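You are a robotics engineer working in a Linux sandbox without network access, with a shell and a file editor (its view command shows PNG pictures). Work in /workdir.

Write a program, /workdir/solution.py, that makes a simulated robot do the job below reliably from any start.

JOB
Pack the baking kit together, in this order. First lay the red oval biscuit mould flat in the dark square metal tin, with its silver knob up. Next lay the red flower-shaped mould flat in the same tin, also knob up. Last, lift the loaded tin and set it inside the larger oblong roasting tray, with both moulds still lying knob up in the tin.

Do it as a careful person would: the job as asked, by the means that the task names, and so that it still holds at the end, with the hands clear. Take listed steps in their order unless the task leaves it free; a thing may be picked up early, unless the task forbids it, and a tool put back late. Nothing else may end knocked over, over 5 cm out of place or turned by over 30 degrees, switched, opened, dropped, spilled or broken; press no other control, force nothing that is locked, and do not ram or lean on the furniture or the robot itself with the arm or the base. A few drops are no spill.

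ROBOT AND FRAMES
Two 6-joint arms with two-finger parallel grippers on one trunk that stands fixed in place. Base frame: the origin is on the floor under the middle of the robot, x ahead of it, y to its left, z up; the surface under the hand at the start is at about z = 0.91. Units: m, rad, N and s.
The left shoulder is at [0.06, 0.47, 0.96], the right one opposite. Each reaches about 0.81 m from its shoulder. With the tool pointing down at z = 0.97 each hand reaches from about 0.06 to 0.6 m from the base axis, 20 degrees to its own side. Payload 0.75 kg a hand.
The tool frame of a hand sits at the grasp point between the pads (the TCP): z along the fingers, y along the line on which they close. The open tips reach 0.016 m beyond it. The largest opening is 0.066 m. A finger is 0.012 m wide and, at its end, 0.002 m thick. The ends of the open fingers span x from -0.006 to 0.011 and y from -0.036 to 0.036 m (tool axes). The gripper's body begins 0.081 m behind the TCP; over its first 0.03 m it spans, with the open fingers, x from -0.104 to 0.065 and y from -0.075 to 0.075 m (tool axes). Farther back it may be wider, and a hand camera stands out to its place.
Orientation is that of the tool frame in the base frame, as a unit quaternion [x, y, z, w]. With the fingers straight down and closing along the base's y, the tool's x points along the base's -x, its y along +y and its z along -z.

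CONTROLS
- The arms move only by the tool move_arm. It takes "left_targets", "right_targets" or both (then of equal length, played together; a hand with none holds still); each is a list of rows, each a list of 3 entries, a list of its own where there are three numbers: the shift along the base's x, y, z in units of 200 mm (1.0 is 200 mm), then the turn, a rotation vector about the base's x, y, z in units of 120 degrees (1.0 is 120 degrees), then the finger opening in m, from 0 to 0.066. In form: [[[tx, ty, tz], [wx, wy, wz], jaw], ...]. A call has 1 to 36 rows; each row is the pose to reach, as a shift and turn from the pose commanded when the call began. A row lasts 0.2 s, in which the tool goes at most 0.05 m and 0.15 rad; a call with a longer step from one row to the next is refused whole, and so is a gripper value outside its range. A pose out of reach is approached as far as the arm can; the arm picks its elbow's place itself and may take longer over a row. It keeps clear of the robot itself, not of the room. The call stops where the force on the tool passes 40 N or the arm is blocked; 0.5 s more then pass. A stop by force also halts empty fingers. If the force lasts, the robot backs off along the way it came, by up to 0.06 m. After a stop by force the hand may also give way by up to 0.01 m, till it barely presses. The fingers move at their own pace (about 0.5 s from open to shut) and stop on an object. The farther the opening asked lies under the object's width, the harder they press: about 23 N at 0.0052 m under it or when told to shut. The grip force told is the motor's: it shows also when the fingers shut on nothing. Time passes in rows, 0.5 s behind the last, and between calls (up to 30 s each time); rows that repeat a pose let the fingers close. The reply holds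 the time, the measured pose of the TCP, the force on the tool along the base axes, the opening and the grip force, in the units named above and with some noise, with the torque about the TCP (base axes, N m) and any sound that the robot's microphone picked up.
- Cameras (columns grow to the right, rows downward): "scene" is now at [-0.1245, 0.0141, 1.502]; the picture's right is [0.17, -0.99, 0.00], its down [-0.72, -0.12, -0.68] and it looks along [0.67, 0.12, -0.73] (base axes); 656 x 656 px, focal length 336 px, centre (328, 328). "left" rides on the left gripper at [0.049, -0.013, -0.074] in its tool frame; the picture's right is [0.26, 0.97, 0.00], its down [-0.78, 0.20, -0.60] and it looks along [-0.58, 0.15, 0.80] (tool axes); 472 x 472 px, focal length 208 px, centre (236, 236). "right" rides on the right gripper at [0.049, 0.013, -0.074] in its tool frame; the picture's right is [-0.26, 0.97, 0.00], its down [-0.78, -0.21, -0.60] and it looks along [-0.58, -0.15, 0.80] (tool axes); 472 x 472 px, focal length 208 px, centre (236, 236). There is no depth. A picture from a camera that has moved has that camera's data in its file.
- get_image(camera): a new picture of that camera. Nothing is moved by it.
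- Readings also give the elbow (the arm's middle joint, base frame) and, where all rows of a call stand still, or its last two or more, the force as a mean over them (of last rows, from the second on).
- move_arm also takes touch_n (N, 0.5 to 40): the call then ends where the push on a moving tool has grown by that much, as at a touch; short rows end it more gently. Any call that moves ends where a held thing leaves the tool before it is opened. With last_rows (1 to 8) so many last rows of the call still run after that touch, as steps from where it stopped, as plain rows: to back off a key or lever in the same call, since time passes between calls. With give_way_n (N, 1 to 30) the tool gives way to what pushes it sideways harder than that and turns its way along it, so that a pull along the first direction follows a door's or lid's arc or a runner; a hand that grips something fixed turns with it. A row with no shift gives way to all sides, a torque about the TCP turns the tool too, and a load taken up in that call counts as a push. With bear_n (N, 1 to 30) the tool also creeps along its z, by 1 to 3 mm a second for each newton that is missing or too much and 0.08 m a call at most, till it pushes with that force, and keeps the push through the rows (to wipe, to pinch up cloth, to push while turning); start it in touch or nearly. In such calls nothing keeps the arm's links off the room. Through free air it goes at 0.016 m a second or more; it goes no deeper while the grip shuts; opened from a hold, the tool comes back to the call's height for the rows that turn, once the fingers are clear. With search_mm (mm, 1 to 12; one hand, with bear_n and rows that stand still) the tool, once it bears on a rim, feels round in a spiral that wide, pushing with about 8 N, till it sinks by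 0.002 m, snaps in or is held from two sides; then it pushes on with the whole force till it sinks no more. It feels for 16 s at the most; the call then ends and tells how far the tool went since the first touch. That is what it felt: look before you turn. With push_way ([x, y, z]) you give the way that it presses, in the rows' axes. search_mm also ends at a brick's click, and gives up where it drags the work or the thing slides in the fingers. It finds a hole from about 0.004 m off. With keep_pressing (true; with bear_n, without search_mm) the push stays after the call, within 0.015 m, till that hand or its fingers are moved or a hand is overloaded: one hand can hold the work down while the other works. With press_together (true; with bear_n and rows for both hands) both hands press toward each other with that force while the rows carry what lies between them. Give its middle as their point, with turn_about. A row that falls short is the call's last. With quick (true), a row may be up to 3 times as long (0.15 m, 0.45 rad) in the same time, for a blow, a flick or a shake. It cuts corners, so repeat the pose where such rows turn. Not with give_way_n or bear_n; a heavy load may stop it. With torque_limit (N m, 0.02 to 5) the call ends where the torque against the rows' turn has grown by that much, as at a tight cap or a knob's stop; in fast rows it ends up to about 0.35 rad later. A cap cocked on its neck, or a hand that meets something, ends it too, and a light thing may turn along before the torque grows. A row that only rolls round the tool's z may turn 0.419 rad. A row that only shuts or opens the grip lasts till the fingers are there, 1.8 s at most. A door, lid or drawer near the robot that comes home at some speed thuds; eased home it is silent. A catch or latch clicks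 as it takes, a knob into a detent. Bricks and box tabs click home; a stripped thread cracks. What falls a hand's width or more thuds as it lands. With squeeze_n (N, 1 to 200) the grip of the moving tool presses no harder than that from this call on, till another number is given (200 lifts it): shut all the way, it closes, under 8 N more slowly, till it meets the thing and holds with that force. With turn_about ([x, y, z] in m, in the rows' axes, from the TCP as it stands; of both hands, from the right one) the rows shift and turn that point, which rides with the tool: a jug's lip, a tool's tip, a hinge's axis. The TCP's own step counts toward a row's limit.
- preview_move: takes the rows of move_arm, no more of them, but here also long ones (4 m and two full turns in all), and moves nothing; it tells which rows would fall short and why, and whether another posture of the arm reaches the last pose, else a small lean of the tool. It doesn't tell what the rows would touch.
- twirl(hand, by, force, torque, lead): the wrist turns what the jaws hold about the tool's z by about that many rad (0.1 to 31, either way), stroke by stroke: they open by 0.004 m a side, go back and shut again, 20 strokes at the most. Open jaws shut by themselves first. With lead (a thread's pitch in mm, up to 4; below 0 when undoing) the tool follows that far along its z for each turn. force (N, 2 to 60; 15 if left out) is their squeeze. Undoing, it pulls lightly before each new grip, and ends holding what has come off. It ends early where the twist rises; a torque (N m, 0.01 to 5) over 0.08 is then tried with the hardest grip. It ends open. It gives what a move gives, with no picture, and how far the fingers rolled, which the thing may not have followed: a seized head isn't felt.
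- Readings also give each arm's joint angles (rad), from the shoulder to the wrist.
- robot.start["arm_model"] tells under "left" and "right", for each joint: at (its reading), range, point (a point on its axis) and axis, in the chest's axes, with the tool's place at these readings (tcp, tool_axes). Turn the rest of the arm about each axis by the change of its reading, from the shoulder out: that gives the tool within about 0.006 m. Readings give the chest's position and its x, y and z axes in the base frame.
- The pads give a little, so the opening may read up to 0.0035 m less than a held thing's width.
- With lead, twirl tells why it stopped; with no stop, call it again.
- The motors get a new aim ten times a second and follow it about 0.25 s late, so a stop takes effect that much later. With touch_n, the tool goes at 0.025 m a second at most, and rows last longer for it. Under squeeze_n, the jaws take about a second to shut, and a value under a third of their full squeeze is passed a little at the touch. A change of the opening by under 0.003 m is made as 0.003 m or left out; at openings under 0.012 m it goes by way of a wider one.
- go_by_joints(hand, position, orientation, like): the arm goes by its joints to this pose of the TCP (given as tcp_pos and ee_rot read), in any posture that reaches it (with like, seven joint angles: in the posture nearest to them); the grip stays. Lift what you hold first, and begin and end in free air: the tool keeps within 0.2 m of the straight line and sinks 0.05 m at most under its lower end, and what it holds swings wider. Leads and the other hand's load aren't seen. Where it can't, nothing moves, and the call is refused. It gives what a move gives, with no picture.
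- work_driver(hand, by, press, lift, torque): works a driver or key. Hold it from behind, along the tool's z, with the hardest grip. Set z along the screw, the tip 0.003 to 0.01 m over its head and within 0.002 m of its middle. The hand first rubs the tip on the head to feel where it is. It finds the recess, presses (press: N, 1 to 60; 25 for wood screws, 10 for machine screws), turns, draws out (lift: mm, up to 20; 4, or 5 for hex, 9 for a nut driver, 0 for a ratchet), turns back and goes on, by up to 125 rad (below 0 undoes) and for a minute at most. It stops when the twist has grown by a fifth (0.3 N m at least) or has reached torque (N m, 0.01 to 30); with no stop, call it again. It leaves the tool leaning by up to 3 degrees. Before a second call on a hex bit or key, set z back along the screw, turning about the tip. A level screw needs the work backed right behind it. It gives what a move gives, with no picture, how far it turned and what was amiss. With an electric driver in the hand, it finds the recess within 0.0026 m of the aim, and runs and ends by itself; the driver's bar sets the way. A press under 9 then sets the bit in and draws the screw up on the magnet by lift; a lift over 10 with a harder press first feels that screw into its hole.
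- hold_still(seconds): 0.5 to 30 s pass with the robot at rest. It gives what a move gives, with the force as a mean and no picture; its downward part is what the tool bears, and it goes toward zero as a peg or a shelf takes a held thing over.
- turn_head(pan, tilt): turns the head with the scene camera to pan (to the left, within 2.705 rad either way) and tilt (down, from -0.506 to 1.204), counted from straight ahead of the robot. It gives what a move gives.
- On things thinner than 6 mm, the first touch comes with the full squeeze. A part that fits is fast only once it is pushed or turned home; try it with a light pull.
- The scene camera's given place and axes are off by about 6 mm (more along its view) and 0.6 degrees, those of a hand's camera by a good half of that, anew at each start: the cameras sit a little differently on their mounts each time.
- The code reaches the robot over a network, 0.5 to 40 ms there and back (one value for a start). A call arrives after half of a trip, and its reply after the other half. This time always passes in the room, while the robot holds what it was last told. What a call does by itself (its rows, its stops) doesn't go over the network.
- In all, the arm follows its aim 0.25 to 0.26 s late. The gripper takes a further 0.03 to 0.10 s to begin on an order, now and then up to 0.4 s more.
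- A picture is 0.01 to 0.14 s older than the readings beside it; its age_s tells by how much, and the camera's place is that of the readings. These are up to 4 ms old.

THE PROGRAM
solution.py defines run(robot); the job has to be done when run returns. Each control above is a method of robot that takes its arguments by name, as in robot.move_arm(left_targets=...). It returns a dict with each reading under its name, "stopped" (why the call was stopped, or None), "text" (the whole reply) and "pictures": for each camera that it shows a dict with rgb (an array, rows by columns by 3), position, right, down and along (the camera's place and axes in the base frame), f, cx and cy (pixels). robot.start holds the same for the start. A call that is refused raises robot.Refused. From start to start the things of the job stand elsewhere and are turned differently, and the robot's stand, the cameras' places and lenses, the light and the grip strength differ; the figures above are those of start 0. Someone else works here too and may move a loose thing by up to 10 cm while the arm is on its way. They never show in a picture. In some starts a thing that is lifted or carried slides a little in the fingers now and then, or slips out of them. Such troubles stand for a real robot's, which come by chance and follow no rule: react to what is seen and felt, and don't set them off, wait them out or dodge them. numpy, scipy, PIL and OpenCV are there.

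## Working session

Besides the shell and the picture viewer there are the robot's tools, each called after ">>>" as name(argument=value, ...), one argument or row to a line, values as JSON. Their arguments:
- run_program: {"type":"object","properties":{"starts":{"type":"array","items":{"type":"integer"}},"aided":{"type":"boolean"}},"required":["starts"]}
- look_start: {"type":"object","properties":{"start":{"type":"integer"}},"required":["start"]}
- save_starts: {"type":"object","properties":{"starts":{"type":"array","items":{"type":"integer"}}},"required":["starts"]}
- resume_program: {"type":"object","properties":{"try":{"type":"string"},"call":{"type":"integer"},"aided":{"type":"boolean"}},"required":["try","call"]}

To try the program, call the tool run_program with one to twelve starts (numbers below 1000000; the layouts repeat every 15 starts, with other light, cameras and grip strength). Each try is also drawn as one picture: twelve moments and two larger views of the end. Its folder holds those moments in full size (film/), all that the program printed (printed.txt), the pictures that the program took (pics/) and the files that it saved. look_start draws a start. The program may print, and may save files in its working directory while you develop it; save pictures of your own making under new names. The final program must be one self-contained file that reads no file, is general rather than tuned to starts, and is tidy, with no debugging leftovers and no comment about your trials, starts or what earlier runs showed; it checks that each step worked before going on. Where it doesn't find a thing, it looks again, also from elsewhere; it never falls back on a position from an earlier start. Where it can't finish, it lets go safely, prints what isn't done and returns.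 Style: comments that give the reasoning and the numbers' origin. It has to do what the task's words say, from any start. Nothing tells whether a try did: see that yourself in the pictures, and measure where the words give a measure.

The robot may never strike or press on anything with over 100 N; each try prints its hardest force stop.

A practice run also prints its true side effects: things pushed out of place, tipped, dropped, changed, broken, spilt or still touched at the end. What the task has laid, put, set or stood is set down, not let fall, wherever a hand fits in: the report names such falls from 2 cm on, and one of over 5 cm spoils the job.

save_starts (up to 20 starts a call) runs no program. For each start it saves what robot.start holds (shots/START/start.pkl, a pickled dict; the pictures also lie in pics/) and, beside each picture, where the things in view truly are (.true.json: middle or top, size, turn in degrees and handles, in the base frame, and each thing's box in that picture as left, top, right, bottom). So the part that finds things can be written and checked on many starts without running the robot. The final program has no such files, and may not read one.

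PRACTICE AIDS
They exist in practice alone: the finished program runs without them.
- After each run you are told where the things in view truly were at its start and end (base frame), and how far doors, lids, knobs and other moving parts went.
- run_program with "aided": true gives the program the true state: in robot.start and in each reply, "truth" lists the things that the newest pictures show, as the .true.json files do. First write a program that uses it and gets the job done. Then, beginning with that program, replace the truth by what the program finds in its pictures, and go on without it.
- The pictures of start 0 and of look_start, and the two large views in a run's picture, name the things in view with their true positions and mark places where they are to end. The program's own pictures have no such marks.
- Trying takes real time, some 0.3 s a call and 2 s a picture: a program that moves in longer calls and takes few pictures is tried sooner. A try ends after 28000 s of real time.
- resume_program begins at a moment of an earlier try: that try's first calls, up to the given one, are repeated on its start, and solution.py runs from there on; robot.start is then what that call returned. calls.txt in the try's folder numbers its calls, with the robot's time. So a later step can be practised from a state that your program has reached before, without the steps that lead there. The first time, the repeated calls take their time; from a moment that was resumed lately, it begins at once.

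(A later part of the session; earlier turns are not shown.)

```bash
cd /workdir; ls; ls dev; cat dev/p1_head.py dev/p2_vision.py
```

```text
dev
pics
runs
shots
solution.py
start0
summ.py
X.npy
fit_finger.py
fit_finger2.py
fit_finger3.py
fit_finger4.py
fit_mould_geom.py
load.py
mount.pkl
p1_head.py
p2_vision.py
p3_mould.py
p4_arm.py
p5_plan.py
probe_lib.py
t1.py
t2.py
t3.py
t4.py
t5.py
t6.py
t7.py
t8.py
viz.py
"""Pack the baking kit: oval mould, then flower mould, into the tin; then the tin into the tray.

The scene camera finds the things to about a centimetre. Before every grasp and every
set-down a hand camera measures them again, relative to the fingers, which cancels the errors
of the arm's readings and shows whether someone has moved them. After every step the hands
withdraw and a new survey decides what is to be done next, so a slip is simply made good.

Poses are 4 x 4 matrices in the base frame. A thing's own frame lies in the middle of its
underside, with z up. Units: m, rad, N.
"""
from collections import namedtuple

import cv2
import numpy as np
from scipy.optimize import least_squares
from scipy.spatial.transform import Rotation

# ---------------------------------------------------------------------------------------------
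# The things. Sizes are those of the kit itself; no position is assumed.
# ---------------------------------------------------------------------------------------------
COUNTER = 0.91                                   # height of the work surface (task statement)
Pan = namedtuple("Pan", "name half height")      # half: half the outer length and width
TIN = Pan("tin", (0.100, 0.100), 0.040)
TRAY = Pan("tray", (0.160, 0.120), 0.050)
WALL, FLOOR, CORNER = 0.003, 0.004, 0.018        # both pans: wall, floor, corner radius
OVAL, FLOWER = "oval mould", "flower mould"
MOULD_RADIUS = 0.035                             # either plate fits into this circle
PLATE, KNOB_TOP, KNOB_RADIUS = 0.013, 0.030, 0.008

# ---------------------------------------------------------------------------------------------
# Geometry
# ---------------------------------------------------------------------------------------------
UP = np.array([0.0, 0.0, 1.0])


def turn(vector):
    return Rotation.from_rotvec(vector).as_matrix()


def turn_between(a, b):
    """Rotation vector, in base axes, that takes pose a's orientation to pose b's."""
    return Rotation.from_matrix(b[:3, :3] @ a[:3, :3].T).as_rotvec()


def pose(position, axes=np.eye(3)):
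    matrix = np.eye(4)
    matrix[:3, :3], matrix[:3, 3] = axes, position
    return matrix


def flat(xy, yaw=0.0, z=COUNTER):
    return pose([xy[0], xy[1], z], turn(yaw * UP))


def shifted(frame, by):
    return pose(frame[:3, 3] + by, frame[:3, :3])


def turned(frame, vector, pivot):
    axes = turn(vector)
    return pose(pivot - axes @ pivot, axes) @ frame


def to_base(frame, points):
    return np.asarray(points) @ frame[:3, :3].T + frame[:3, 3]


def to_local(frame, points):
    return (np.asarray(points) - frame[:3, 3]) @ frame[:3, :3]


def yaw_of(frame):
    return np.arctan2(frame[1, 0] - frame[0, 1], frame[0, 0] + frame[1, 1])


def tilt_of(frame):
    return np.arccos(np.clip(frame[2, 2], -1, 1))


def apart(a, b):
    """Horizontal distance between two poses."""
    return np.linalg.norm(a[:2, 3] - b[:2, 3])


def wrap(angle, period=2 * np.pi):
    return (angle + period / 2) % period - period / 2


def unit(vectors):
    return vectors / (np.linalg.norm(vectors, axis=-1, keepdims=True) + 1e-12)


def outside(pan, frame, points):
    """How far points lie outside a pan's walls, seen along its z; negative within."""
    over = np.abs(to_local(frame, points)[..., :2]) - pan.half
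    return np.linalg.norm(np.maximum(over, 0), axis=-1) + np.minimum(over.max(-1), 0)


def walls(pan, count):
    """Points along the straight part of each wall's foot, their outward normals and wall index."""
    points, normals = [], []
    for k in range(4):
        normal = turn(k * np.pi / 2 * UP)[:, 0]
        run = np.linspace(-1, 1, count)[:, None] * (pan.half[1 - k % 2] - CORNER)
        points.append(normal * pan.half[k % 2] + run * np.cross(UP, normal))
        normals.append(np.tile(normal, (count, 1)))
    return np.concatenate(points), np.concatenate(normals), np.repeat(np.arange(4), count)


def box(xs, ys, zs):
    return np.array([[x, y, z] for x in xs for y in ys for z in zs], float)


# ---------------------------------------------------------------------------------------------
# Pictures
# ---------------------------------------------------------------------------------------------
class View:
    """A picture with its camera's pose, and a mask of what the robot's own parts hide."""

    def __init__(self, picture, camera=None):
        axes = np.column_stack([picture[k] for k in ("right", "down", "along")])
        self.camera = pose(picture["position"], axes) if camera is None else camera
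        self.eye = self.camera[:3, 3]
        self.f, self.centre = picture["f"], np.array([picture["cx"], picture["cy"]])
        self.rgb = np.asarray(picture["rgb"], np.float32)
        # Steps in a logarithm don't depend on exposure or colour cast. Green is stressed since
        # the counter is greener than the pans and fingers even where it is just as dark.
        # Taking off a blurred copy removes soft shadows and leaves the sharp edges.
        tone = np.log(self.rgb + 8) @ np.float32([-0.3, 1.6, -0.3])
        self.tone = cv2.GaussianBlur(tone, (0, 0), 0.8) - cv2.GaussianBlur(tone, (0, 0), 4)
        self.free = np.ones(self.tone.shape, np.float32)

    def project(self, points):
        local = to_local(self.camera, points)
        return self.centre + self.f * local[..., :2] / np.maximum(local[..., 2:], 0.004)

    def rays(self, pixels):
        xy = (pixels - self.centre) / self.f
        return unit(np.concatenate([xy, np.ones_like(xy[..., :1])], -1) @ self.camera[:3, :3].T)

    def on_level(self, pixels, z):
        rays = self.rays(pixels)
        return self.eye + rays * (z - self.eye[2]) / np.minimum(rays[..., 2:], -1e-3)

    def hide(self, solid, margin):
        """Mask the convex hull of some points, widened by `margin` pixels."""
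        hull = cv2.convexHull(np.clip(self.project(solid), -9999, 9999).astype(np.int32))
        cv2.fillConvexPoly(self.free, hull, 0)
        cv2.polylines(self.free, [hull], True, 0, 2 * margin)


def sample(image, pixels):
    """Bilinear look-up, zero off the picture. Pixel centres lie at half-integers."""
    grid = np.clip(pixels - 0.5, -9, 9999).astype(np.float32).reshape(len(pixels), -1, 2)
    return cv2.remap(image, grid, None, cv2.INTER_LINEAR).reshape(pixels.shape[:-1])


# ---------------------------------------------------------------------------------------------
# Fitting known outlines (pans, fingers) to the edges in pictures
# ---------------------------------------------------------------------------------------------
# Edge points in a thing's frame. Seen along `tangent`, the brighter side is on the right.
Edges = namedtuple("Edges", "point tangent weight side")
Fit = namedtuple("Fit", "pose score support")    # support: per side, NaN if it is out of sight
CLEAR_STEP = 0.12                                # a step in tone several times the grain


def edge_pixels(view, points, tangents):
    """Where edge points appear, and the picture direction towards their brighter side."""
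    pixels = view.project(points)
    way = unit(view.project(points + 0.001 * tangents) - pixels)
    return pixels, np.stack([-way[..., 1], way[..., 0]], -1)


def edge_steps(view, tone, pixels, normals, reach):
    """The step in tone across each edge point, saturating at 1, and whether it is in sight."""
    bright, dark = pixels + reach * normals, pixels - reach * normals
    seen = sample(view.free, bright) * sample(view.free, dark) > 0.99
    return np.tanh((sample(tone, bright) - sample(tone, dark)) / CLEAR_STEP) * seen, seen


def snap(sights, guess, pivot, spread, offset, reaches):
    """Pull an outline on to the strongest edges near it (robust Gauss-Newton steps).

    `offset` is a shift and a turn about `pivot` from the guess. `spread` is its expected size,
    which holds the directions that the picture leaves open.
    """
    for reach in reaches:
        frame = shifted(turned(guess, offset[3:], pivot), offset[:3])
        rows, gaps, weights = [], [], []
        for view, edges in sights:
            points = to_base(frame, edges.point)
            pixels, normals = edge_pixels(view, points, edges.tangent @ frame[:3, :3].T)
            run = np.arange(-reach, reach + 0.1, 0.2)
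            line, across = pixels[:, None] + run[:, None] * normals[:, None], normals[:, None]
            rise = sample(view.tone, line + across) - sample(view.tone, line - across)
            rise *= sample(view.free, line + across) * sample(view.free, line - across) > 0.99
            best = np.argmax(rise * (1 - 0.3 * (run / (reach + 2)) ** 2), 1)
            slope = np.stack([((view.project(points + 1e-5 * axis) - pixels) * normals).sum(1) / 1e-5
                              for axis in np.eye(3)], 1)
            rows.append(np.hstack([slope, np.cross(points - pivot - offset[:3], slope)]))
            gaps.append(run[best])
            weights.append(edges.weight * np.clip(rise.max(1) / CLEAR_STEP, 0, 1) ** 2
                           * (best > 0) * (best < len(run) - 1) * (sample(view.free, pixels) > 0.99))
        rows, gaps, weights = map(np.concatenate, (rows, gaps, weights))
        step = np.zeros(6)
        for _ in range(3):
            # Neighbouring points err together, so each counts only as a 2 px measurement.
            weight = weights / (1 + ((gaps - rows @ step) / (0.35 * reach)) ** 2) / 2 ** 2
            step = np.linalg.solve(rows.T @ (rows * weight[:, None]) + np.diag(spread ** -2.0),
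                                   rows.T @ (weight * gaps) - offset / spread ** 2)
        offset = offset + step
    return offset


def fit_edges(sights, guess, spread, pivot, reach):
    """The pose near `guess` whose outline agrees best with the pictures.

    `sights` pairs views with the edges that they should show. Many poses drawn from `spread`
    are rated coarsely (to `reach` pixels), and the best few are refined.
    """
    spread = np.asarray(spread, float)
    offsets = np.random.default_rng(0).normal(0, spread, (2500, 6))
    turns, rating = turn(offsets[:, 3:]).transpose(0, 2, 1), 0
    for view, edges in sights:
        points = (to_base(guess, edges.point) - pivot) @ turns + pivot + offsets[:, None, :3]
        pixels, normals = edge_pixels(view, points, edges.tangent @ guess[:3, :3].T @ turns)
        blurred = cv2.GaussianBlur(view.tone, (0, 0), reach / 3)
        rating = rating + edge_steps(view, blurred, pixels, normals, 0.6 * reach)[0] @ edges.weight
    fits = []
    for offset in [np.zeros(6), *offsets[np.argsort(-rating)[:12]]]:
        offset = snap(sights, guess, pivot, spread, offset, np.geomspace(reach, 2, 5))
        frame = shifted(turned(guess, offset[3:], pivot), offset[:3])
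        steps, seen = np.hstack([
            edge_steps(view, view.tone, *edge_pixels(view, to_base(frame, edges.point),
                                                     edges.tangent @ frame[:3, :3].T), 1.5)
            for view, edges in sights])
        weight = np.concatenate([edges.weight for _, edges in sights])
        side = np.concatenate([edges.side for _, edges in sights])
        found, shown = np.bincount(side, steps * weight), np.bincount(side, seen * weight)
        fit = Fit(frame, found.sum() / max(shown.sum(), 1), found / np.where(shown >= 4, shown, np.nan))
        fits.append((found.sum() - 0.5 * np.sum((offset / spread) ** 2), fit))
    return max(fits, key=lambda rated: rated[0])[1]


def pan_edges(pan, frame, view):
    """Each wall shows as a dark band between its rim and its foot.

    One border of the band is the pan's silhouette. The other lies against the pan's own floor,
    is fainter and vanishes when the wall is seen edge on, so it counts for less.
    """
    foot, normal, side = walls(pan, 24)
    facing = ((to_local(frame, view.eye) - foot) * normal).sum(1, keepdims=True) > 0
    # Measured in close pictures: the rim's light line begins 1.2 mm in; the rounded foot shows
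    # 3 mm in and up from outside, and 4 mm in and 11 mm up from inside.
    rim = foot + pan.height * UP - 0.0012 * normal
    silhouette = np.where(facing, foot + 0.003 * (UP - normal), rim)
    inner = np.where(facing, rim, foot + 0.011 * UP - 0.004 * normal)
    tangent = np.cross(UP, normal)
    pixels, across = edge_pixels(view, to_base(frame, silhouette), tangent @ frame[:3, :3].T)
    band = ((pixels - view.project(to_base(frame, inner))) * across).sum(1)
    weight = np.where(facing[:, 0], 0.5, 0.15) * np.clip(band / 2 - 1, 0, 1)
    return Edges(np.vstack([silhouette, inner]), np.vstack([tangent, -tangent]),
                 np.r_[np.ones(len(foot)), weight], np.r_[side, side])


def fit_pan(view, pan, guess, spread, pivot=None, reach=4):
    pivot = guess[:3, 3] if pivot is None else pivot
    return fit_edges([(view, pan_edges(pan, guess, view))], guess, spread, pivot, reach)


def scan_for_pan(view, pan, count=4):
    """The likeliest poses of a pan that stands level anywhere before the robot.

    The picture is redrawn from above, at the height of the rim and of the foot, for every 3
    degrees of yaw. Walls then run along rows and columns, where box filters add up their edges.
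    """
    cell, middle = 0.004, np.array([0.45, 0.0])
    axis = np.arange(-0.8, 0.8, cell)            # covers all that the arms can reach
    grid = np.stack(np.meshgrid(axis, axis, [0.0], indexing="ij"), -1)[:, :, 0]
    period = np.pi / 2 if pan.half[0] == pan.half[1] else np.pi
    peaks = []
    for yaw in np.arange(0, period, np.radians(3)):
        frame = flat(middle, yaw)
        ground, eye = to_base(frame, grid), to_local(frame, view.eye)
        maps = [view.project(ground + z * UP) for z in (0.003, pan.height)]
        tones = [np.where(sample(view.free, m) > 0.99, sample(view.tone, m), np.nan) for m in maps]
        sides = []
        for k in (0, 1):
            foot, rim = (np.nan_to_num(np.tanh((np.roll(t, -1, k) - np.roll(t, 1, k)) / CLEAR_STEP))
                         for t in tones)
            length = 2 * round((pan.half[1 - k] - CORNER) / cell) + 1
            for sign in (1, -1):
                step = sign * np.where(sign * (eye[k] - grid[..., k]) > 0, foot, rim)
                step = cv2.blur(step, (1, length) if k else (length, 1))
                step = cv2.dilate(step, np.ones((3, 3)))       # a cell's play for camera error
                sides.append(np.roll(step, -sign * round(pan.half[k] / cell), k))
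        rating = (np.mean(sides, 0) + 0.5 * np.min(sides, 0)) * on_counter(ground)
        rating = cv2.blur(rating, (3, 3))
        for _ in range(2):
            i, j = np.unravel_index(np.argmax(rating), rating.shape)
            peaks.append((rating[i, j], flat(ground[i, j], yaw)))
            cv2.circle(rating, (int(j), int(i)), 6, 0, -1)
    found = []
    for _, frame in sorted(peaks, key=lambda peak: -peak[0]):
        if all(apart(frame, other) > 0.02 or abs(wrap(yaw_of(frame) - yaw_of(other), period)) > 0.2
               for other in found):
            found.append(frame)
    return found[:count]


def on_counter(points):
    """The strip before the robot's plate that the arms (0.81 m long) could work on."""
    return (points[..., 0] > 0.18) & (points[..., 0] < 0.82) & (np.abs(points[..., 1]) < 0.68)


# One finger in the tool frame, y counted from its pad. The outline near the tip was
# triangulated from hand pictures at several openings; it agrees with the stated finger sizes.
FINGER_OUTLINE = np.array([[0.0142, 0.0144, -0.014], [0.0085, 0.0004, 0.016],
                           [-0.0016, 0.0001, 0.016], [-0.0121, 0.0030, -0.014]])
FINGER = np.vstack([FINGER_OUTLINE, box((-0.028, 0.021), (0.004, 0.046), (-0.042, -0.07))])
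TIP = np.array([0.0035, 0.0, 0.016])             # middle of the edge on which the fingers meet


def finger(points, gap, sign):
    return (points + [0, gap / 2, 0]) * [1, sign, 1]


def finger_edges(gap):
    points, tangents, sides = [], [], []
    for sign in (1, -1):
        corners = finger(FINGER_OUTLINE, gap, sign)
        for a, b, count in zip(corners, corners[1:], (12, 6, 12)):
            points.append(np.linspace(a, b, count + 2)[1:-1])
            tangents.append(np.tile(sign * unit(b - a), (count, 1)))
            sides.append(np.full(count, len(sides)))
    sides = np.concatenate(sides)
    return Edges(np.vstack(points), np.vstack(tangents), np.ones(len(sides)), sides)
```

```bash
cd /workdir; cat dev/p3_mould.py dev/p4_arm.py
```

```text
# ---------------------------------------------------------------------------------------------
# Finding the moulds
# ---------------------------------------------------------------------------------------------
# misfit: typical distance of the seen border from the fitted one, for each kind of mould.
Mould = namedtuple("Mould", "pose misfit knob_up")


def red_patches(view):
    """The borders (outer and round holes) of all plain red patches, and a map of redness."""
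    rgb = view.rgb * view.rgb[..., 1].mean() / view.rgb.mean((0, 1))      # undo the colour cast
    # As a ratio, red is much the same in the plate's shade (0.6) and in its glare (0.3 to 0.4).
    redness = cv2.GaussianBlur(np.log((rgb[..., 0] + 20) / (rgb[..., 1] + 20)), (0, 0), 0.5)
    count, labels, stats, _ = cv2.connectedComponentsWithStats((redness > 0.18).astype(np.uint8))
    borders = []
    for k in range(1, count):
        if stats[k, cv2.CC_STAT_AREA] < 20:
            continue
        patch = labels == k
        red, green, blue = np.median(rgb[patch], 0)
        if abs(blue - green) > 0.28 * (red - green):                      # pink or orange
            continue
        # The border runs at half the patch's redness; it is traced on a threefold enlargement.
        near = cv2.dilate(patch.astype(np.uint8), np.ones((7, 7), np.uint8))
        left, top, width, height = cv2.boundingRect(near)
        large = cv2.resize((redness * near)[top:top + height, left:left + width], None, fx=3, fy=3)
        lines, _ = cv2.findContours((large > 0.5 * np.median(redness[patch])).astype(np.uint8),
                                    cv2.RETR_LIST, cv2.CHAIN_APPROX_NONE)
        if lines:
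            borders.append((np.vstack(lines)[:, 0] + 0.5) / 3 + [left, top])
    return borders, redness


def border_misses(kind, frame, eye, rays):
    """By how much sight rays miss the border of the red: the plate's outline less the knob's."""
    start, ways = to_local(frame, eye), rays @ frame[:3, :3]
    slant = ways[:, :2] / np.minimum(ways[:, 2:], -0.05)

    def crossings(low, high):
        return start[:2] + (np.linspace(low, high, 9)[:, None, None] - start[2]) * slant

    x, y = np.moveaxis(crossings(0.001, PLATE), -1, 0)
    angle = np.arctan2(y, x)
    if kind == OVAL:                             # an ellipse of 71 x 51 mm
        radius = 1 / np.hypot(np.cos(angle) / 0.0354, np.sin(angle) / 0.0255)
    else:                                        # six petals, 67 mm from tip to tip
        radius = 0.0298 + 0.0035 * np.cos(6 * angle)
    knob = np.linalg.norm(crossings(PLATE, KNOB_TOP), axis=-1).min(0) - KNOB_RADIUS
    return np.maximum((np.hypot(x, y) - radius).min(0), -knob)


def fit_mould(view, border, guess, spread):
    """Fit both kinds of mould to a border. Gives the better pose and the misfit of each kind."""
    rays = view.rays(border[::max(1, len(border) // 90)])
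    grain = max(0.0005, 0.5 * np.linalg.norm(guess[:3, 3] - view.eye) / view.f)   # half a pixel

    def placed(x):
        return pose(guess[:3, 3] + x[:3], turn([x[3], x[4], 0]) @ guess[:3, :3] @ turn(x[5] * UP))

    def residuals(x, kind):
        misses = border_misses(kind, placed(x), view.eye, rays) / grain
        return np.r_[0.5 * np.sign(misses) * np.sqrt(np.log1p(misses ** 2)), x[2:5] / spread]

    misfit, poses = {}, {}
    for kind, yaws in ((OVAL, (0, 1.05, 2.1)), (FLOWER, (0, 0.35, 0.7))):
        best = min((least_squares(residuals, [0, 0, 0, 0, 0, yaw], args=(kind,), max_nfev=30,
                                  x_scale=[0.005] * 3 + [0.1] * 3, ftol=1e-3) for yaw in yaws),
                   key=lambda result: result.cost)
        poses[kind] = placed(best.x)
        misses = np.abs(border_misses(kind, poses[kind], view.eye, rays))
        misfit[kind] = np.minimum(misses, 0.005).mean()
    return poses[min(misfit, key=misfit.get)], misfit


def find_moulds(view, pans, spread, level=np.eye(3), near=None):
    """All red patches on the counter that have a mould's size (within 15 cm of `near`).

    `pans` lists (pan, pose) whose walls may hide a part of them. `level` is the orientation
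    that a level thing has in this view; `spread` is the doubt in its height and its two tilts.
    """
    borders, redness = red_patches(view)
    inside_picture = cv2.erode(view.free, np.ones((5, 5)), borderValue=0)
    moulds = []
    for border in borders:
        ground = view.on_level(border, COUNTER + PLATE)
        middle = (ground.min(0) + ground.max(0)) / 2
        if not (on_counter(middle) and 0.03 < np.ptp(ground, axis=0).max() < 0.13):
            continue
        if near is not None and np.linalg.norm(middle[:2] - near[:2, 3]) > 0.15:
            continue
        own = sample(inside_picture, border) > 0.99
        for pan, frame in pans:                  # a border along a rim is the rim's, not its own
            rim = view.on_level(border, frame[2, 3] + pan.height)
            own &= np.abs(outside(pan, frame, rim)) > 0.005
        if own.mean() < 0.4:
            continue
        frame, misfit = fit_mould(view, border[own], pose(middle - PLATE * UP, level), spread)
        # The knob stands before the red plate and is not red itself.
        knob = view.project(to_base(frame, [[0, 0, KNOB_TOP - 0.006]]))
        knob_up = sample(redness, knob)[0] < np.median(sample(redness, border))
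        moulds.append(Mould(frame, misfit, knob_up))
    return moulds


# ---------------------------------------------------------------------------------------------
# The arms
# ---------------------------------------------------------------------------------------------
UPPER_ARM, FOREARM, HAND = 0.306, 0.300, 0.200   # link lengths of the robot's arm model
REACH = 0.595                                    # shoulder to wrist, 11 mm short of stretched
OPEN = 0.066
# The rest of the hand, in the tool frame: finger rail, camera, and the bracket on its back.
RAIL = box((-0.025, 0.040), (-0.075, 0.075), (-0.081, -0.111))
CAMERA = np.vstack([box([0.057], (-0.025, 0.025), [-0.067]), box([0.066], (-0.025, 0.025), [-0.082])])
BRACKET = box((-0.104, 0.0), (-0.03, 0.03), (-0.081, -0.14))


class Setback(Exception):
    """A step went otherwise than planned; look again before going on."""


def tool_axes(heading, lean):
    """Fingers down, camera looking along `heading`, finger tips swung that way by `lean`."""
    return turn(heading * UP) @ turn([0, -lean, 0]) @ np.diag([-1.0, 1.0, -1.0])


def heading_of(tool):
    return np.arctan2(-tool[0, 1], tool[1, 1])


def tips_at(point, axes):
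    return pose(point - axes @ TIP, axes)


class Arm:
    def __init__(self, robot, name, readings):
        self.robot, self.name, self.readings = robot, name, readings
        self.shoulder = np.add(readings["chest position"], robot.start["arm_model"][name]["point"][1])
        self.side = np.sign(self.shoulder[1])
        self.jaw = OPEN
        self.mount = None                        # the camera's error on its mount, once measured

    @property
    def tool(self):
        return pose(self.readings[self.name + "_tcp_pos"],
                    Rotation.from_quat(self.readings[self.name + "_ee_rot"]).as_matrix())

    @property
    def gap(self):
        return self.readings[self.name + "_finger_gap"]

    def bearing(self, point):
        return np.arctan2(point[1] - self.shoulder[1], point[0] - self.shoulder[0])

    def swivel(self, tool):
        """How far the hand is turned about the vertical from the way that the arm points."""
        return wrap(heading_of(tool) - self.bearing(tool[:3, 3] - HAND * tool[:3, 2]))

    def stretch(self, tool):
        """Distance from shoulder to wrist for a tool pose; infinite if the wrist can't do it."""
        x, y, z = tool[:3, 3] - HAND * tool[:3, 2] - self.shoulder
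        out = np.hypot(x, y)
        length = np.hypot(out, z)
        if out < 0.12 or length > UPPER_ARM + FOREARM or abs(self.swivel(tool)) > 2.2:
            return np.inf
        rise = np.arctan2(z, out) - np.arccos((length ** 2 + FOREARM ** 2 - UPPER_ARM ** 2)
                                              / (2 * length * FOREARM))
        forearm = np.array([x / out * np.cos(rise), y / out * np.cos(rise), np.sin(rise)])
        # The wrist is singular when straight and has its stop at 2.2 rad.
        return length if 0.2 < np.arccos(forearm @ tool[:3, 2]) < 2.08 else np.inf

    def within_reach(self, tool):
        """The pose, drawn in towards the shoulder as far as needed (for poses in free air)."""
        wrist = tool[:3, 3] - HAND * tool[:3, 2] - self.shoulder
        excess = np.hypot(*wrist[:2]) - np.sqrt((REACH - 0.005) ** 2 - wrist[2] ** 2)
        return shifted(tool, -max(excess, 0) * unit(wrist * [1, 1, 0]))

    def send(self, rows):
        reply = self.robot.move_arm(**{self.name + "_targets": rows})
        self.readings.update(reply)
        if reply["stopped"]:
            raise Setback(f"the {self.name} arm stopped: {reply['stopped']}")

    def way(self, start, goal, share):
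        """A pose on the straight way between two; it turns the way that the wrist can follow."""
        yaw = heading_of(goal) - heading_of(start)
        swing = self.swivel(goal) - self.swivel(start)
        yaw = swing + wrap(yaw - swing)
        rest = turn_between(start, turned(goal, -yaw * UP, goal[:3, 3]))
        return pose(start[:3, 3] + share * (goal[:3, 3] - start[:3, 3]),
                    turn(share * yaw * UP) @ turn(share * rest) @ start[:3, :3])

    def move(self, goal, speed=0.15):
        """Go to a tool pose with a soft start and end, at a mean speed in m/s (0.15 at most).

        The rows are counted from the measured pose, so each call also makes up for what the
        soft joints lagged behind in the one before.
        """
        start = self.tool
        middle = self.way(start, goal, 0.5)
        angle = 2 * np.linalg.norm(turn_between(start, middle))
        # The eased rows peak at 1.5 times their mean step, and must stay under 0.05 m, 0.15 rad.
        count = int(max(np.linalg.norm(goal[:3, 3] - start[:3, 3]) / (0.2 * speed),
                        angle / min(0.09, speed), 1)) + 1
        if count > 36 or angle > 2.5:
            self.move(middle, speed)
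            self.move(goal, speed)
            return
        rows = []
        for t in np.arange(1, count + 1) / count:
            step = self.way(start, goal, t * t * (3 - 2 * t))
            rows.append([((step[:3, 3] - start[:3, 3]) / 0.2).tolist(),
                         (turn_between(start, step) / np.radians(120)).tolist(), self.jaw])
        self.send(rows)

    def move_exactly(self, goal, speed=0.05, within=0.002):
        """Move, then work off what friction has left (a turn of 1 degree counts as 1.7 mm)."""
        for _ in range(5):
            self.move(goal, speed)
            miss = np.linalg.norm(self.tool[:3, 3] - goal[:3, 3])
            if max(miss, 0.1 * np.linalg.norm(turn_between(self.tool, goal))) < within:
                break
        if miss > within + 0.008:
            raise Setback(f"the {self.name} hand stays {1000 * miss:.0f} mm off its aim")

    def set_jaw(self, opening):
        self.jaw = opening
        self.send([[[0, 0, 0], [0, 0, 0], opening]] * 4)    # the jaws may begin 0.5 s late

    def park(self):
        """Rise clear, then rest beside the shoulder, out of the scene camera's way."""
        rest = pose(self.shoulder + [0.20, 0.12 * self.side, 0.16], tool_axes(0, 0))
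        if np.linalg.norm(self.tool[:3, 3] - rest[:3, 3]) > 0.03:
            self.rise()
            self.move(rest)

    def rise(self):
        """Bring the finger tips some 4 cm over the highest rim."""
        missing = COUNTER + 0.11 - self.tool[2, 3]
        if missing > 0.01:
            self.move(self.within_reach(shifted(self.tool, missing * UP)), 0.08)

    def picture(self):
        return self.robot.get_image(camera=self.name)["pictures"][self.name]

    def measure_mount(self):
        """Find the camera's error on its mount (up to 8 mm) from where it sees the fingers.

        A finger's edge vanishes before a background of its own shade, so the hand turns
        to other backgrounds until the whole outline has shown.
        """
        self.jaw, sights, fits = OPEN, [], []
        for heading in (0.0, 0.5, -0.6, 1.0):
            self.move(pose(self.tool[:3, 3], tool_axes(heading * self.side, 0)))
            picture = self.picture()
            view = View(picture, np.linalg.inv(self.tool) @ View(picture).camera)
            sights.append((view, finger_edges(self.gap)))
            fits.append(fit_edges(sights[-1:], np.eye(4), [0.004] * 3 + [0.005] * 3, view.eye, 6))
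            if fits[-1].support.min() > 0.8:
                break
        self.mount = np.linalg.inv(max(fits, key=lambda fit: fit.support.min()).pose)

    def look(self):
        """The hand camera's view. What is found in it is right relative to the tool's reading."""
        picture, tool = self.picture(), self.tool
        view = View(picture, tool @ self.mount @ np.linalg.inv(tool) @ View(picture).camera)
        for sign in (1, -1):
            view.hide(to_base(tool, finger(FINGER, self.gap, sign)), 3)
        return view

    def hide_in(self, view):
        """Mask this arm in the scene camera's view."""
        tool, elbow = self.tool, np.array(self.readings[self.name + "_elbow"])
        for part in (RAIL, BRACKET, CAMERA, finger(FINGER, self.gap, 1), finger(FINGER, self.gap, -1)):
            view.hide(to_base(tool, part), 7)
        joints = [self.shoulder, elbow, *to_base(tool, [[0, 0, -HAND], [0, 0, -0.13]])]
        thickness = box(*[(-0.03, 0.03)] * 3)
        for a, b in zip(joints, joints[1:]):
            view.hide(np.vstack([a + thickness, b + thickness]), 7)
```

```bash
cd /workdir; cat dev/p5_plan.py; cat dev/load.py dev/viz.py; cat dev/t8.py; cat solution.py
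```

```text
# ---------------------------------------------------------------------------------------------
# Planning: which hand, which grip, and where to
# ---------------------------------------------------------------------------------------------
KNOB_JAW, WALL_JAW = 0.044, 0.030                # openings that leave 14 mm on either side
TIN_LIFT = TRAY.height + 0.022                   # clears the tray's rim even if the tin sags
FACE_SLOPE = 0.10                                # the fingers' inner faces part by this angle
Leg = namedtuple("Leg", "arm grip goal")         # grip: tool pose in the tin's frame


def hand_points(gap):
    """Points along those edges of the hand that come lowest."""
    pairs = [(CAMERA[0], CAMERA[1]), (CAMERA[2], CAMERA[3]), (RAIL[4], RAIL[6]),
             (RAIL[0], RAIL[4]), (RAIL[2], RAIL[6])]
    for sign in (1, -1):
        for x in (-0.022, 0.020):
            pairs.append(finger(np.array([TIP, [x, 0.030, -0.042]]), gap, sign))
    return np.vstack([np.linspace(a, b, 9) for a, b in pairs])


def hand_is_clear(tool, gap, pans):
    """Whether the hand keeps 12 mm beside or 6 mm above the walls of these (pan, pose)."""
    points = to_base(tool, hand_points(gap))
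    return not any(np.any((np.abs(outside(pan, frame, points)) < 0.012)
                          & (to_local(frame, points)[:, 2] < pan.height + 0.006))
                   for pan, frame in pans)


def effort(arm, tool, lift=0.0):
    """Cost of working at a pose and `lift` above it. It climbs over the last 4 cm of reach."""
    stretch = max(arm.stretch(tool), arm.stretch(shifted(tool, lift * UP)))
    if stretch > REACH:
        return np.inf
    return 3 * max(0.0, 1 - (REACH - stretch) / 0.04) ** 2 + 0.15 * arm.swivel(tool) ** 2


def knob_grip(mould, heading, lean):
    """Tool pose with the finger tips on a mould's knob, 7 mm over its plate.

    A knob that is ahead of the tips would be squeezed out, one that is behind them is still
    between the leaning fingers, so the tips go a little past its axis.
    """
    swing = unit(np.cross(UP, mould[:3, 2])) * tilt_of(mould)
    past = 0.005 * np.sin(lean) * np.array([np.cos(heading), np.sin(heading), 0])
    return tips_at(to_base(mould, (PLATE + 0.007) * UP) + past, turn(swing) @ tool_axes(heading, lean))


def best_knob_grip(arm, mould, lean, pans):
    """(cost, heading) of the best way to have this hand on a mould's knob at this lean."""
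    options = [(np.inf, 0.0)]
    for swivel in (0, 0.35, -0.35, 0.7, -0.7, 1.1, -1.1, 1.5, -1.5):
        heading = arm.bearing(mould[:3, 3]) + swivel
        tool = knob_grip(mould, heading, lean)
        cost = effort(arm, tool, 0.025)
        if cost < np.inf and hand_is_clear(tool, KNOB_JAW, pans):
            options.append((cost, heading))
    return min(options)


def plan_mould(arms, mould, goals, pans):
    """The best (arm, heading, lean, goal) to take a mould to one of the goals, or None.

    At a lean of 0.55 no part of the hand reaches past the mould into what stands behind it,
    while the camera still clears the rims. More lean gives more reach.
    """
    best, least = None, np.inf
    for arm in arms:
        for lean in (0.55, 0.4, 0.65, 0.25, 0.75, 0.85, 0.95):
            cost, heading = best_knob_grip(arm, mould, lean, pans)
            for goal in goals if cost < np.inf else []:
                total = (cost + best_knob_grip(arm, goal, lean, pans)[0]
                         + 6 * abs(lean - 0.55) + 2 * apart(mould, goal))
                if total < least:
                    best, least = (arm, heading, lean, goal), total
    return best


def places_in_tin(tin, other):
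    """The roomiest places for a mould in the tin, given the other mould if that is in it.

    Two moulds on a diagonal, 36 mm off the middle either way, have 26 mm to spare all round,
    and keep the tin balanced.
    """
    if other is None:
        spots = box((-0.036, 0.036), (-0.036, 0.036), [FLOOR])
    else:
        spots = box(np.linspace(-0.054, 0.054, 19), np.linspace(-0.054, 0.054, 19), [FLOOR])
        room = np.minimum(TIN.half[0] - WALL - np.abs(spots[:, :2]).max(1) - MOULD_RADIUS,
                          np.linalg.norm((spots - to_local(tin, other[:3, 3]))[:, :2], axis=1)
                          - 2 * MOULD_RADIUS)
        spots = spots[[np.argmax(room)]]
    return [tin @ pose(spot) for spot in spots]


def wall_grip(wall, way, lean):
    """Tool pose, in the tin's frame, that pinches the middle of a wall and looks along it.

    The tin's weight is borne between the finger tips and the rim, so the tips go 29 mm deep.
    The hand tilts outward till the inner finger lies flat on the wall; else the tin would sag
    by that angle.
    """
    axes = turn([0, FACE_SLOPE, 0]) @ tool_axes(way * np.pi / 2, lean)
    return flat([0, 0], wall * np.pi / 2, 0) @ tips_at([TIN.half[0] - WALL / 2, 0, 0.011], axes)


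# Beyond a lean of 0.52 the hand's camera would come down on the rims.
WALL_GRIPS = [(wall, wall_grip(wall, way, lean))
              for wall in range(4) for way in (1, -1) for lean in (0.1, 0.25, 0.4, 0.52)]


def plan_tin(arms, tin, tray, moulds):
    """The legs of the tin's way into the tray, or None if it can't be done.

    With the fingers down an arm reaches only some 0.6 m. If that isn't enough for both ends of
    the way, the tin is passed in mid air to the other hand, which takes the opposite wall.
    """
    lifts, seats = [], []
    for arm in arms:
        for wall, grip in WALL_GRIPS:
            tool, leaning = tin @ grip, np.arccos(-grip[2, 2]) ** 2
            cost = effort(arm, tool, COUNTER + TIN_LIFT - tin[2, 3]) + leaning
            if cost < np.inf and hand_is_clear(tool, WALL_JAW, [(TRAY, tray)]):
                if all(apart(mould, tool) > MOULD_RADIUS + WALL_JAW / 2 for mould in moulds):
                    lifts.append((cost, wall, Leg(arm, grip, tin)))
            # There are just 17 mm beside the tin, but 57 mm before and behind it. So the gripped
            # wall has to face one of the tray's ends; the outer finger takes up 35 mm there.
            for end in (0, np.pi):
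                for towards, extra in ((-0.015, 0.0), (0.0, 0.2), (0.01, 0.6)):
                    seat = tray @ flat([0, 0], end, FLOOR) @ flat([towards, 0], -wall * np.pi / 2, 0)
                    cost = effort(arm, seat @ grip, TIN_LIFT - FLOOR) + leaning + extra
                    if cost < np.inf:
                        seats.append((cost, wall, Leg(arm, grip, seat)))

    def turning(leg, other):
        return 0.3 * abs(leg.arm.swivel(leg.goal @ leg.grip) - leg.arm.swivel(other @ leg.grip))

    def passing(leg):
        efforts = [effort(leg.arm, meeting @ leg.grip, 0.01) for meeting in meetings]
        return np.add(efforts, [turning(leg, meeting) for meeting in meetings])

    meetings = [flat([x, y], yaw, COUNTER + TIN_LIFT) for x in (0.30, 0.36) for y in (-0.06, 0, 0.06)
                for yaw in np.radians(np.arange(0, 360, 15))]
    takings = [passing(seat) for _, _, seat in seats]
    options = []
    for lift_cost, lift_wall, lift in lifts:
        giving = passing(lift)
        for (seat_cost, seat_wall, seat), taking in zip(seats, takings):
            if seat.arm is lift.arm and seat.grip is lift.grip:
                options.append((lift_cost + seat_cost + turning(seat, tin), [seat]))
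            elif seat.arm is not lift.arm and abs(seat_wall - lift_wall) == 2:
                k = np.argmin(giving + taking)
                options.append((lift_cost + seat_cost + giving[k] + taking[k] + 1.0,
                                [Leg(lift.arm, lift.grip, meetings[k]), seat]))
    cost, legs = min(options, key=lambda option: option[0], default=(np.inf, None))
    return legs if cost < np.inf else None


import sys,glob,pickle,json,time; sys.path.insert(0,'/workdir/dev')
from viz import sheet
np.set_printoptions(precision=3,suppress=True,linewidth=220)
NAMES={'brownie tray':'tin','roasting tray':'tray','oval biscuit mould':'oval mould','flower biscuit mould':'flower mould'}
def upd(T,things):
    for t in things or []:
        if t['name'] in NAMES:
            p=t.get('centre') or t.get('top')
            T[NAMES[t['name']]]=flat(p,np.radians(t['yaw']),p[2]-(t['size'][2]/2 if 'centre' in t else .004))
def shots(pattern):
    for f in sorted(glob.glob(pattern)):
        T={};last=None
        for tag,rep in pickle.load(open(f,'rb')):
            upd(T,rep.get('truth'))
            if 'left_tcp_pos' in rep: last=rep
            for c,p in rep['pictures'].items(): yield f.split('/')[1],tag,c,p,last,dict(T)
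def toolpose(rep,h): return pose(rep[h+'_tcp_pos'],Rotation.from_quat(rep[h+'_ee_rot']).as_matrix())
def draw(im,view,P,col,s=1):
    for u,v in view.project(P):
        if 0<=u<im.shape[1]/s and 0<=v<im.shape[0]/s: cv2.circle(im,(int(u*s),int(v*s)),1,col,-1)
import numpy as np, cv2, pickle
def proj(c,P):
    d=np.asarray(P,float)-c['position']; z=d@c['along']
    return np.stack([c['cx']+c['f']*(d@c['right'])/z,c['cy']+c['f']*(d@c['down'])/z],-1),z
def rect(t,z,inset=0):
    a,b=t['size'][0]/2-inset,t['size'][1]/2-inset; y=np.radians(t['yaw'])
    cs=np.array([[a,b],[-a,b],[-a,-b],[a,-b],[a,b]])
    P=np.concatenate([np.linspace(cs[i],cs[i+1],30) for i in range(4)])
    P=P@np.array([[np.cos(y),np.sin(y)],[-np.sin(y),np.cos(y)]])+t['centre'][:2]
    return np.c_[P,np.full(len(P),z)]
def dots(im,c,P,col,s=1,r=1):
    uv,z=proj(c,P)
    for (u,v),zz in zip(uv,z):
        if zz>.01 and abs(u)<2000 and abs(v)<2000: cv2.circle(im,(int(u*s),int(v*s)),r,col,-1)
def sheet(ims,cols,path):
    h=max(i.shape[0] for i in ims); w=max(i.shape[1] for i in ims)
    rows=(len(ims)+cols-1)//cols
    S=np.zeros((rows*h,cols*w,3),np.uint8)
    for k,i in enumerate(ims): S[k//cols*h:k//cols*h+i.shape[0],k%cols*w:k%cols*w+i.shape[1]]=i
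    cv2.imwrite(path,S[...,::-1])
exec(''.join(open(f).read() for f in sorted(__import__('glob').glob('dev/p[1-5]_*.py')))+open('dev/load.py').read())
class R: pass
r=R(); r.start=pickle.load(open('shots/0/start.pkl','rb')); arms=[Arm(r,n,dict(r.start)) for n in('right','left')]
def stops(tray,xmin):
    out=[]
    for x in np.arange(xmin,.52,.025):
        for y in np.arange(-.3,.3,.025):
            for yaw in np.radians(np.arange(0,90,15)):
                s=flat([x,y],yaw)
                if outside(TRAY,tray,to_base(s,walls(Pan('',(.1,.1),0),8)[0])).min()>.03: out.append(s)
    return out
for s in range(15):
    T={}
    for c in('scene','left','right'): upd(T,json.load(open(f'shots/{s}/pics/000_{c}.true.json'))['things'])
    pans=[(TIN,T['tin']),(TRAY,T['tray'])]; o=''
    for k in (OVAL,FLOWER):
        p=plan_mould(arms,T[k],places_in_tin(T['tin'],None),pans); o+=f'{p[0].name[0]} lean {p[2]} L {p[0].stretch(knob_grip(T[k],p[1],p[2])):.3f}; ' if p else 'NONE; '
    tin=T['tin']; t=time.time(); legs=plan_tin(arms,tin,T['tray'],[])
    for p in legs:
        a=p.arm; up=lambda F:flat(F[:2,3],yaw_of(F),COUNTER+TIN_LIFT)@p.grip
        o+=f'| {a.name[0]} lean {np.arccos(-p.grip[2,2]):.2f} L {a.stretch(up(tin)):.3f} {a.stretch(up(p.goal)):.3f} sw {a.swivel(up(tin)):.1f} {a.swivel(up(p.goal)):.1f} '
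        tin=p.goal
    o+=f'{time.time()-t:.1f}s '
    for a in np.arange(6)*np.pi/3:
        d=.1*np.array([np.cos(a),np.sin(a),0]); o+=str(len(plan_tin(arms,T['tin'],shifted(T['tray'],d),[]) or []))
    o+=' '
    for a in np.arange(6)*np.pi/3:
        d=.1*np.array([np.cos(a),np.sin(a),0]); o+=str(int(plan_mould(arms,shifted(T[OVAL],d),places_in_tin(T['tin'],None),pans) is not None))
    print(s,o)
import numpy as np, pickle, time
from scipy.spatial.transform import Rotation as Rot
np.set_printoptions(precision=4, suppress=True, linewidth=200)
DOWN=np.diag([-1.,1,-1])
def Rz(a): return Rot.from_rotvec([0,0,a]).as_matrix()
def Ry(a): return Rot.from_rotvec([0,a,0]).as_matrix()
def tool(heading,lean=0.): return Rz(heading)@Ry(-lean)@DOWN
class P:
    def __init__(s,robot):
        s.r=robot; s.last=robot.start; s.log=[]; s.jaw={'left':.066,'right':.066}
        s.cmd={h:(np.array(s.last[h+'_tcp_pos']),DOWN.copy()) for h in s.jaw}
        s.T={}; s.note(robot.start,'start')
    def note(s,rep,tag):
        for t in rep.get('truth') or []:
            if isinstance(t,dict) and 'centre' in t: s.T[t['name']]=t
        if 'left_tcp_pos' in rep: s.last=rep
        s.log.append((tag,dict(rep)))
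        return rep
    def pose(s,h): return np.array(s.last[h+'_tcp_pos']),Rot.from_quat(s.last[h+'_ee_rot']).as_matrix()
    def go(s,h,p,R=None,jaw=None,step=.03,hold=0,tag='',**kw):
        p0,R0=s.cmd[h]; p=np.array(p,float); R=R0 if R is None else R
        if jaw is not None: s.jaw[h]=jaw
        d=p-p0; w=Rot.from_matrix(R@R0.T).as_rotvec()
        n=max(1,int(np.ceil(max(np.linalg.norm(d)/step,np.linalg.norm(w)/.12))))
        rows=[[list(d*k/n/.2),list(w*k/n/np.radians(120)),s.jaw[h]] for k in list(range(1,n+1))+[n]*hold]
        rep=s.note(s.r.move_arm(**{h+'_targets':rows},**kw),tag)
        s.cmd[h]=(p,R); return rep
    def show(s,h,tag):
        p,R=s.cmd[h]; q,Q=s.pose(h); rep=s.last
        print(tag,'t',rep['time_s'],'cmd',p,'err mm',np.round((q-p)*1e3,1),'deg',np.round(np.degrees(Rot.from_matrix(Q@R.T).as_rotvec()),1),'F',rep[h+'_contact_force'],'M',rep[h+'_moment'],'gap',rep[h+'_finger_gap'],rep[h+'_grasp_force'],rep['stopped'],list(rep.get('pictures',{})))
    def pic(s,c,tag=''):
        return s.note(s.r.get_image(camera=c),'pic '+c+' '+tag)
    def save(s): pickle.dump(s.log,open('log.pkl','wb'))
def run(robot):
    s=P(robot)
    SH={'left':np.array([.06,.47]),'right':np.array([.06,-.47])}
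    try:
        s.note(robot.turn_head(pan=0.,tilt=.85),'head')
        s.go('left',[.27,.56,1.12],tool(0),tag='parkL')
        s.go('right',[.25,-.62,1.12],tool(0),tag='parkR')
        s.pic('scene')
        for h in SH:
            for jaw in (.066,.04,.015):
                s.go(h,s.cmd[h][0],jaw=jaw,hold=2); s.pic(h,'cal')
        def look(h,name,back,z,lean,jaw=.066):
            c=np.array(s.T[name]['centre'][:2]); d=c-SH[h]; a=np.arctan2(d[1],d[0]); r=min(np.linalg.norm(d)-back,.5+.2*np.sin(lean))
            s.go(h,[*(SH[h]+r*d/np.linalg.norm(d)),z],tool(a,lean),jaw=jaw,hold=2); s.pic(h,name)
        look('left','roasting tray',.08,1.1,0.)
        look('left','roasting tray',.02,1.03,.4)
        s.go('left',[.27,.56,1.12],tool(0),tag='parkL')
        look('right','brownie tray',.05,1.08,0.)
        look('right','flower biscuit mould',.04,1.0,.5,.045)
        look('right','oval biscuit mould',.04,1.0,.55,.045)
        look('right','roasting tray',.08,1.06,.4)
        s.go('right',[.25,-.62,1.12],tool(0),tag='parkR')
        s.pic('scene')
    finally:
        s.save()
```

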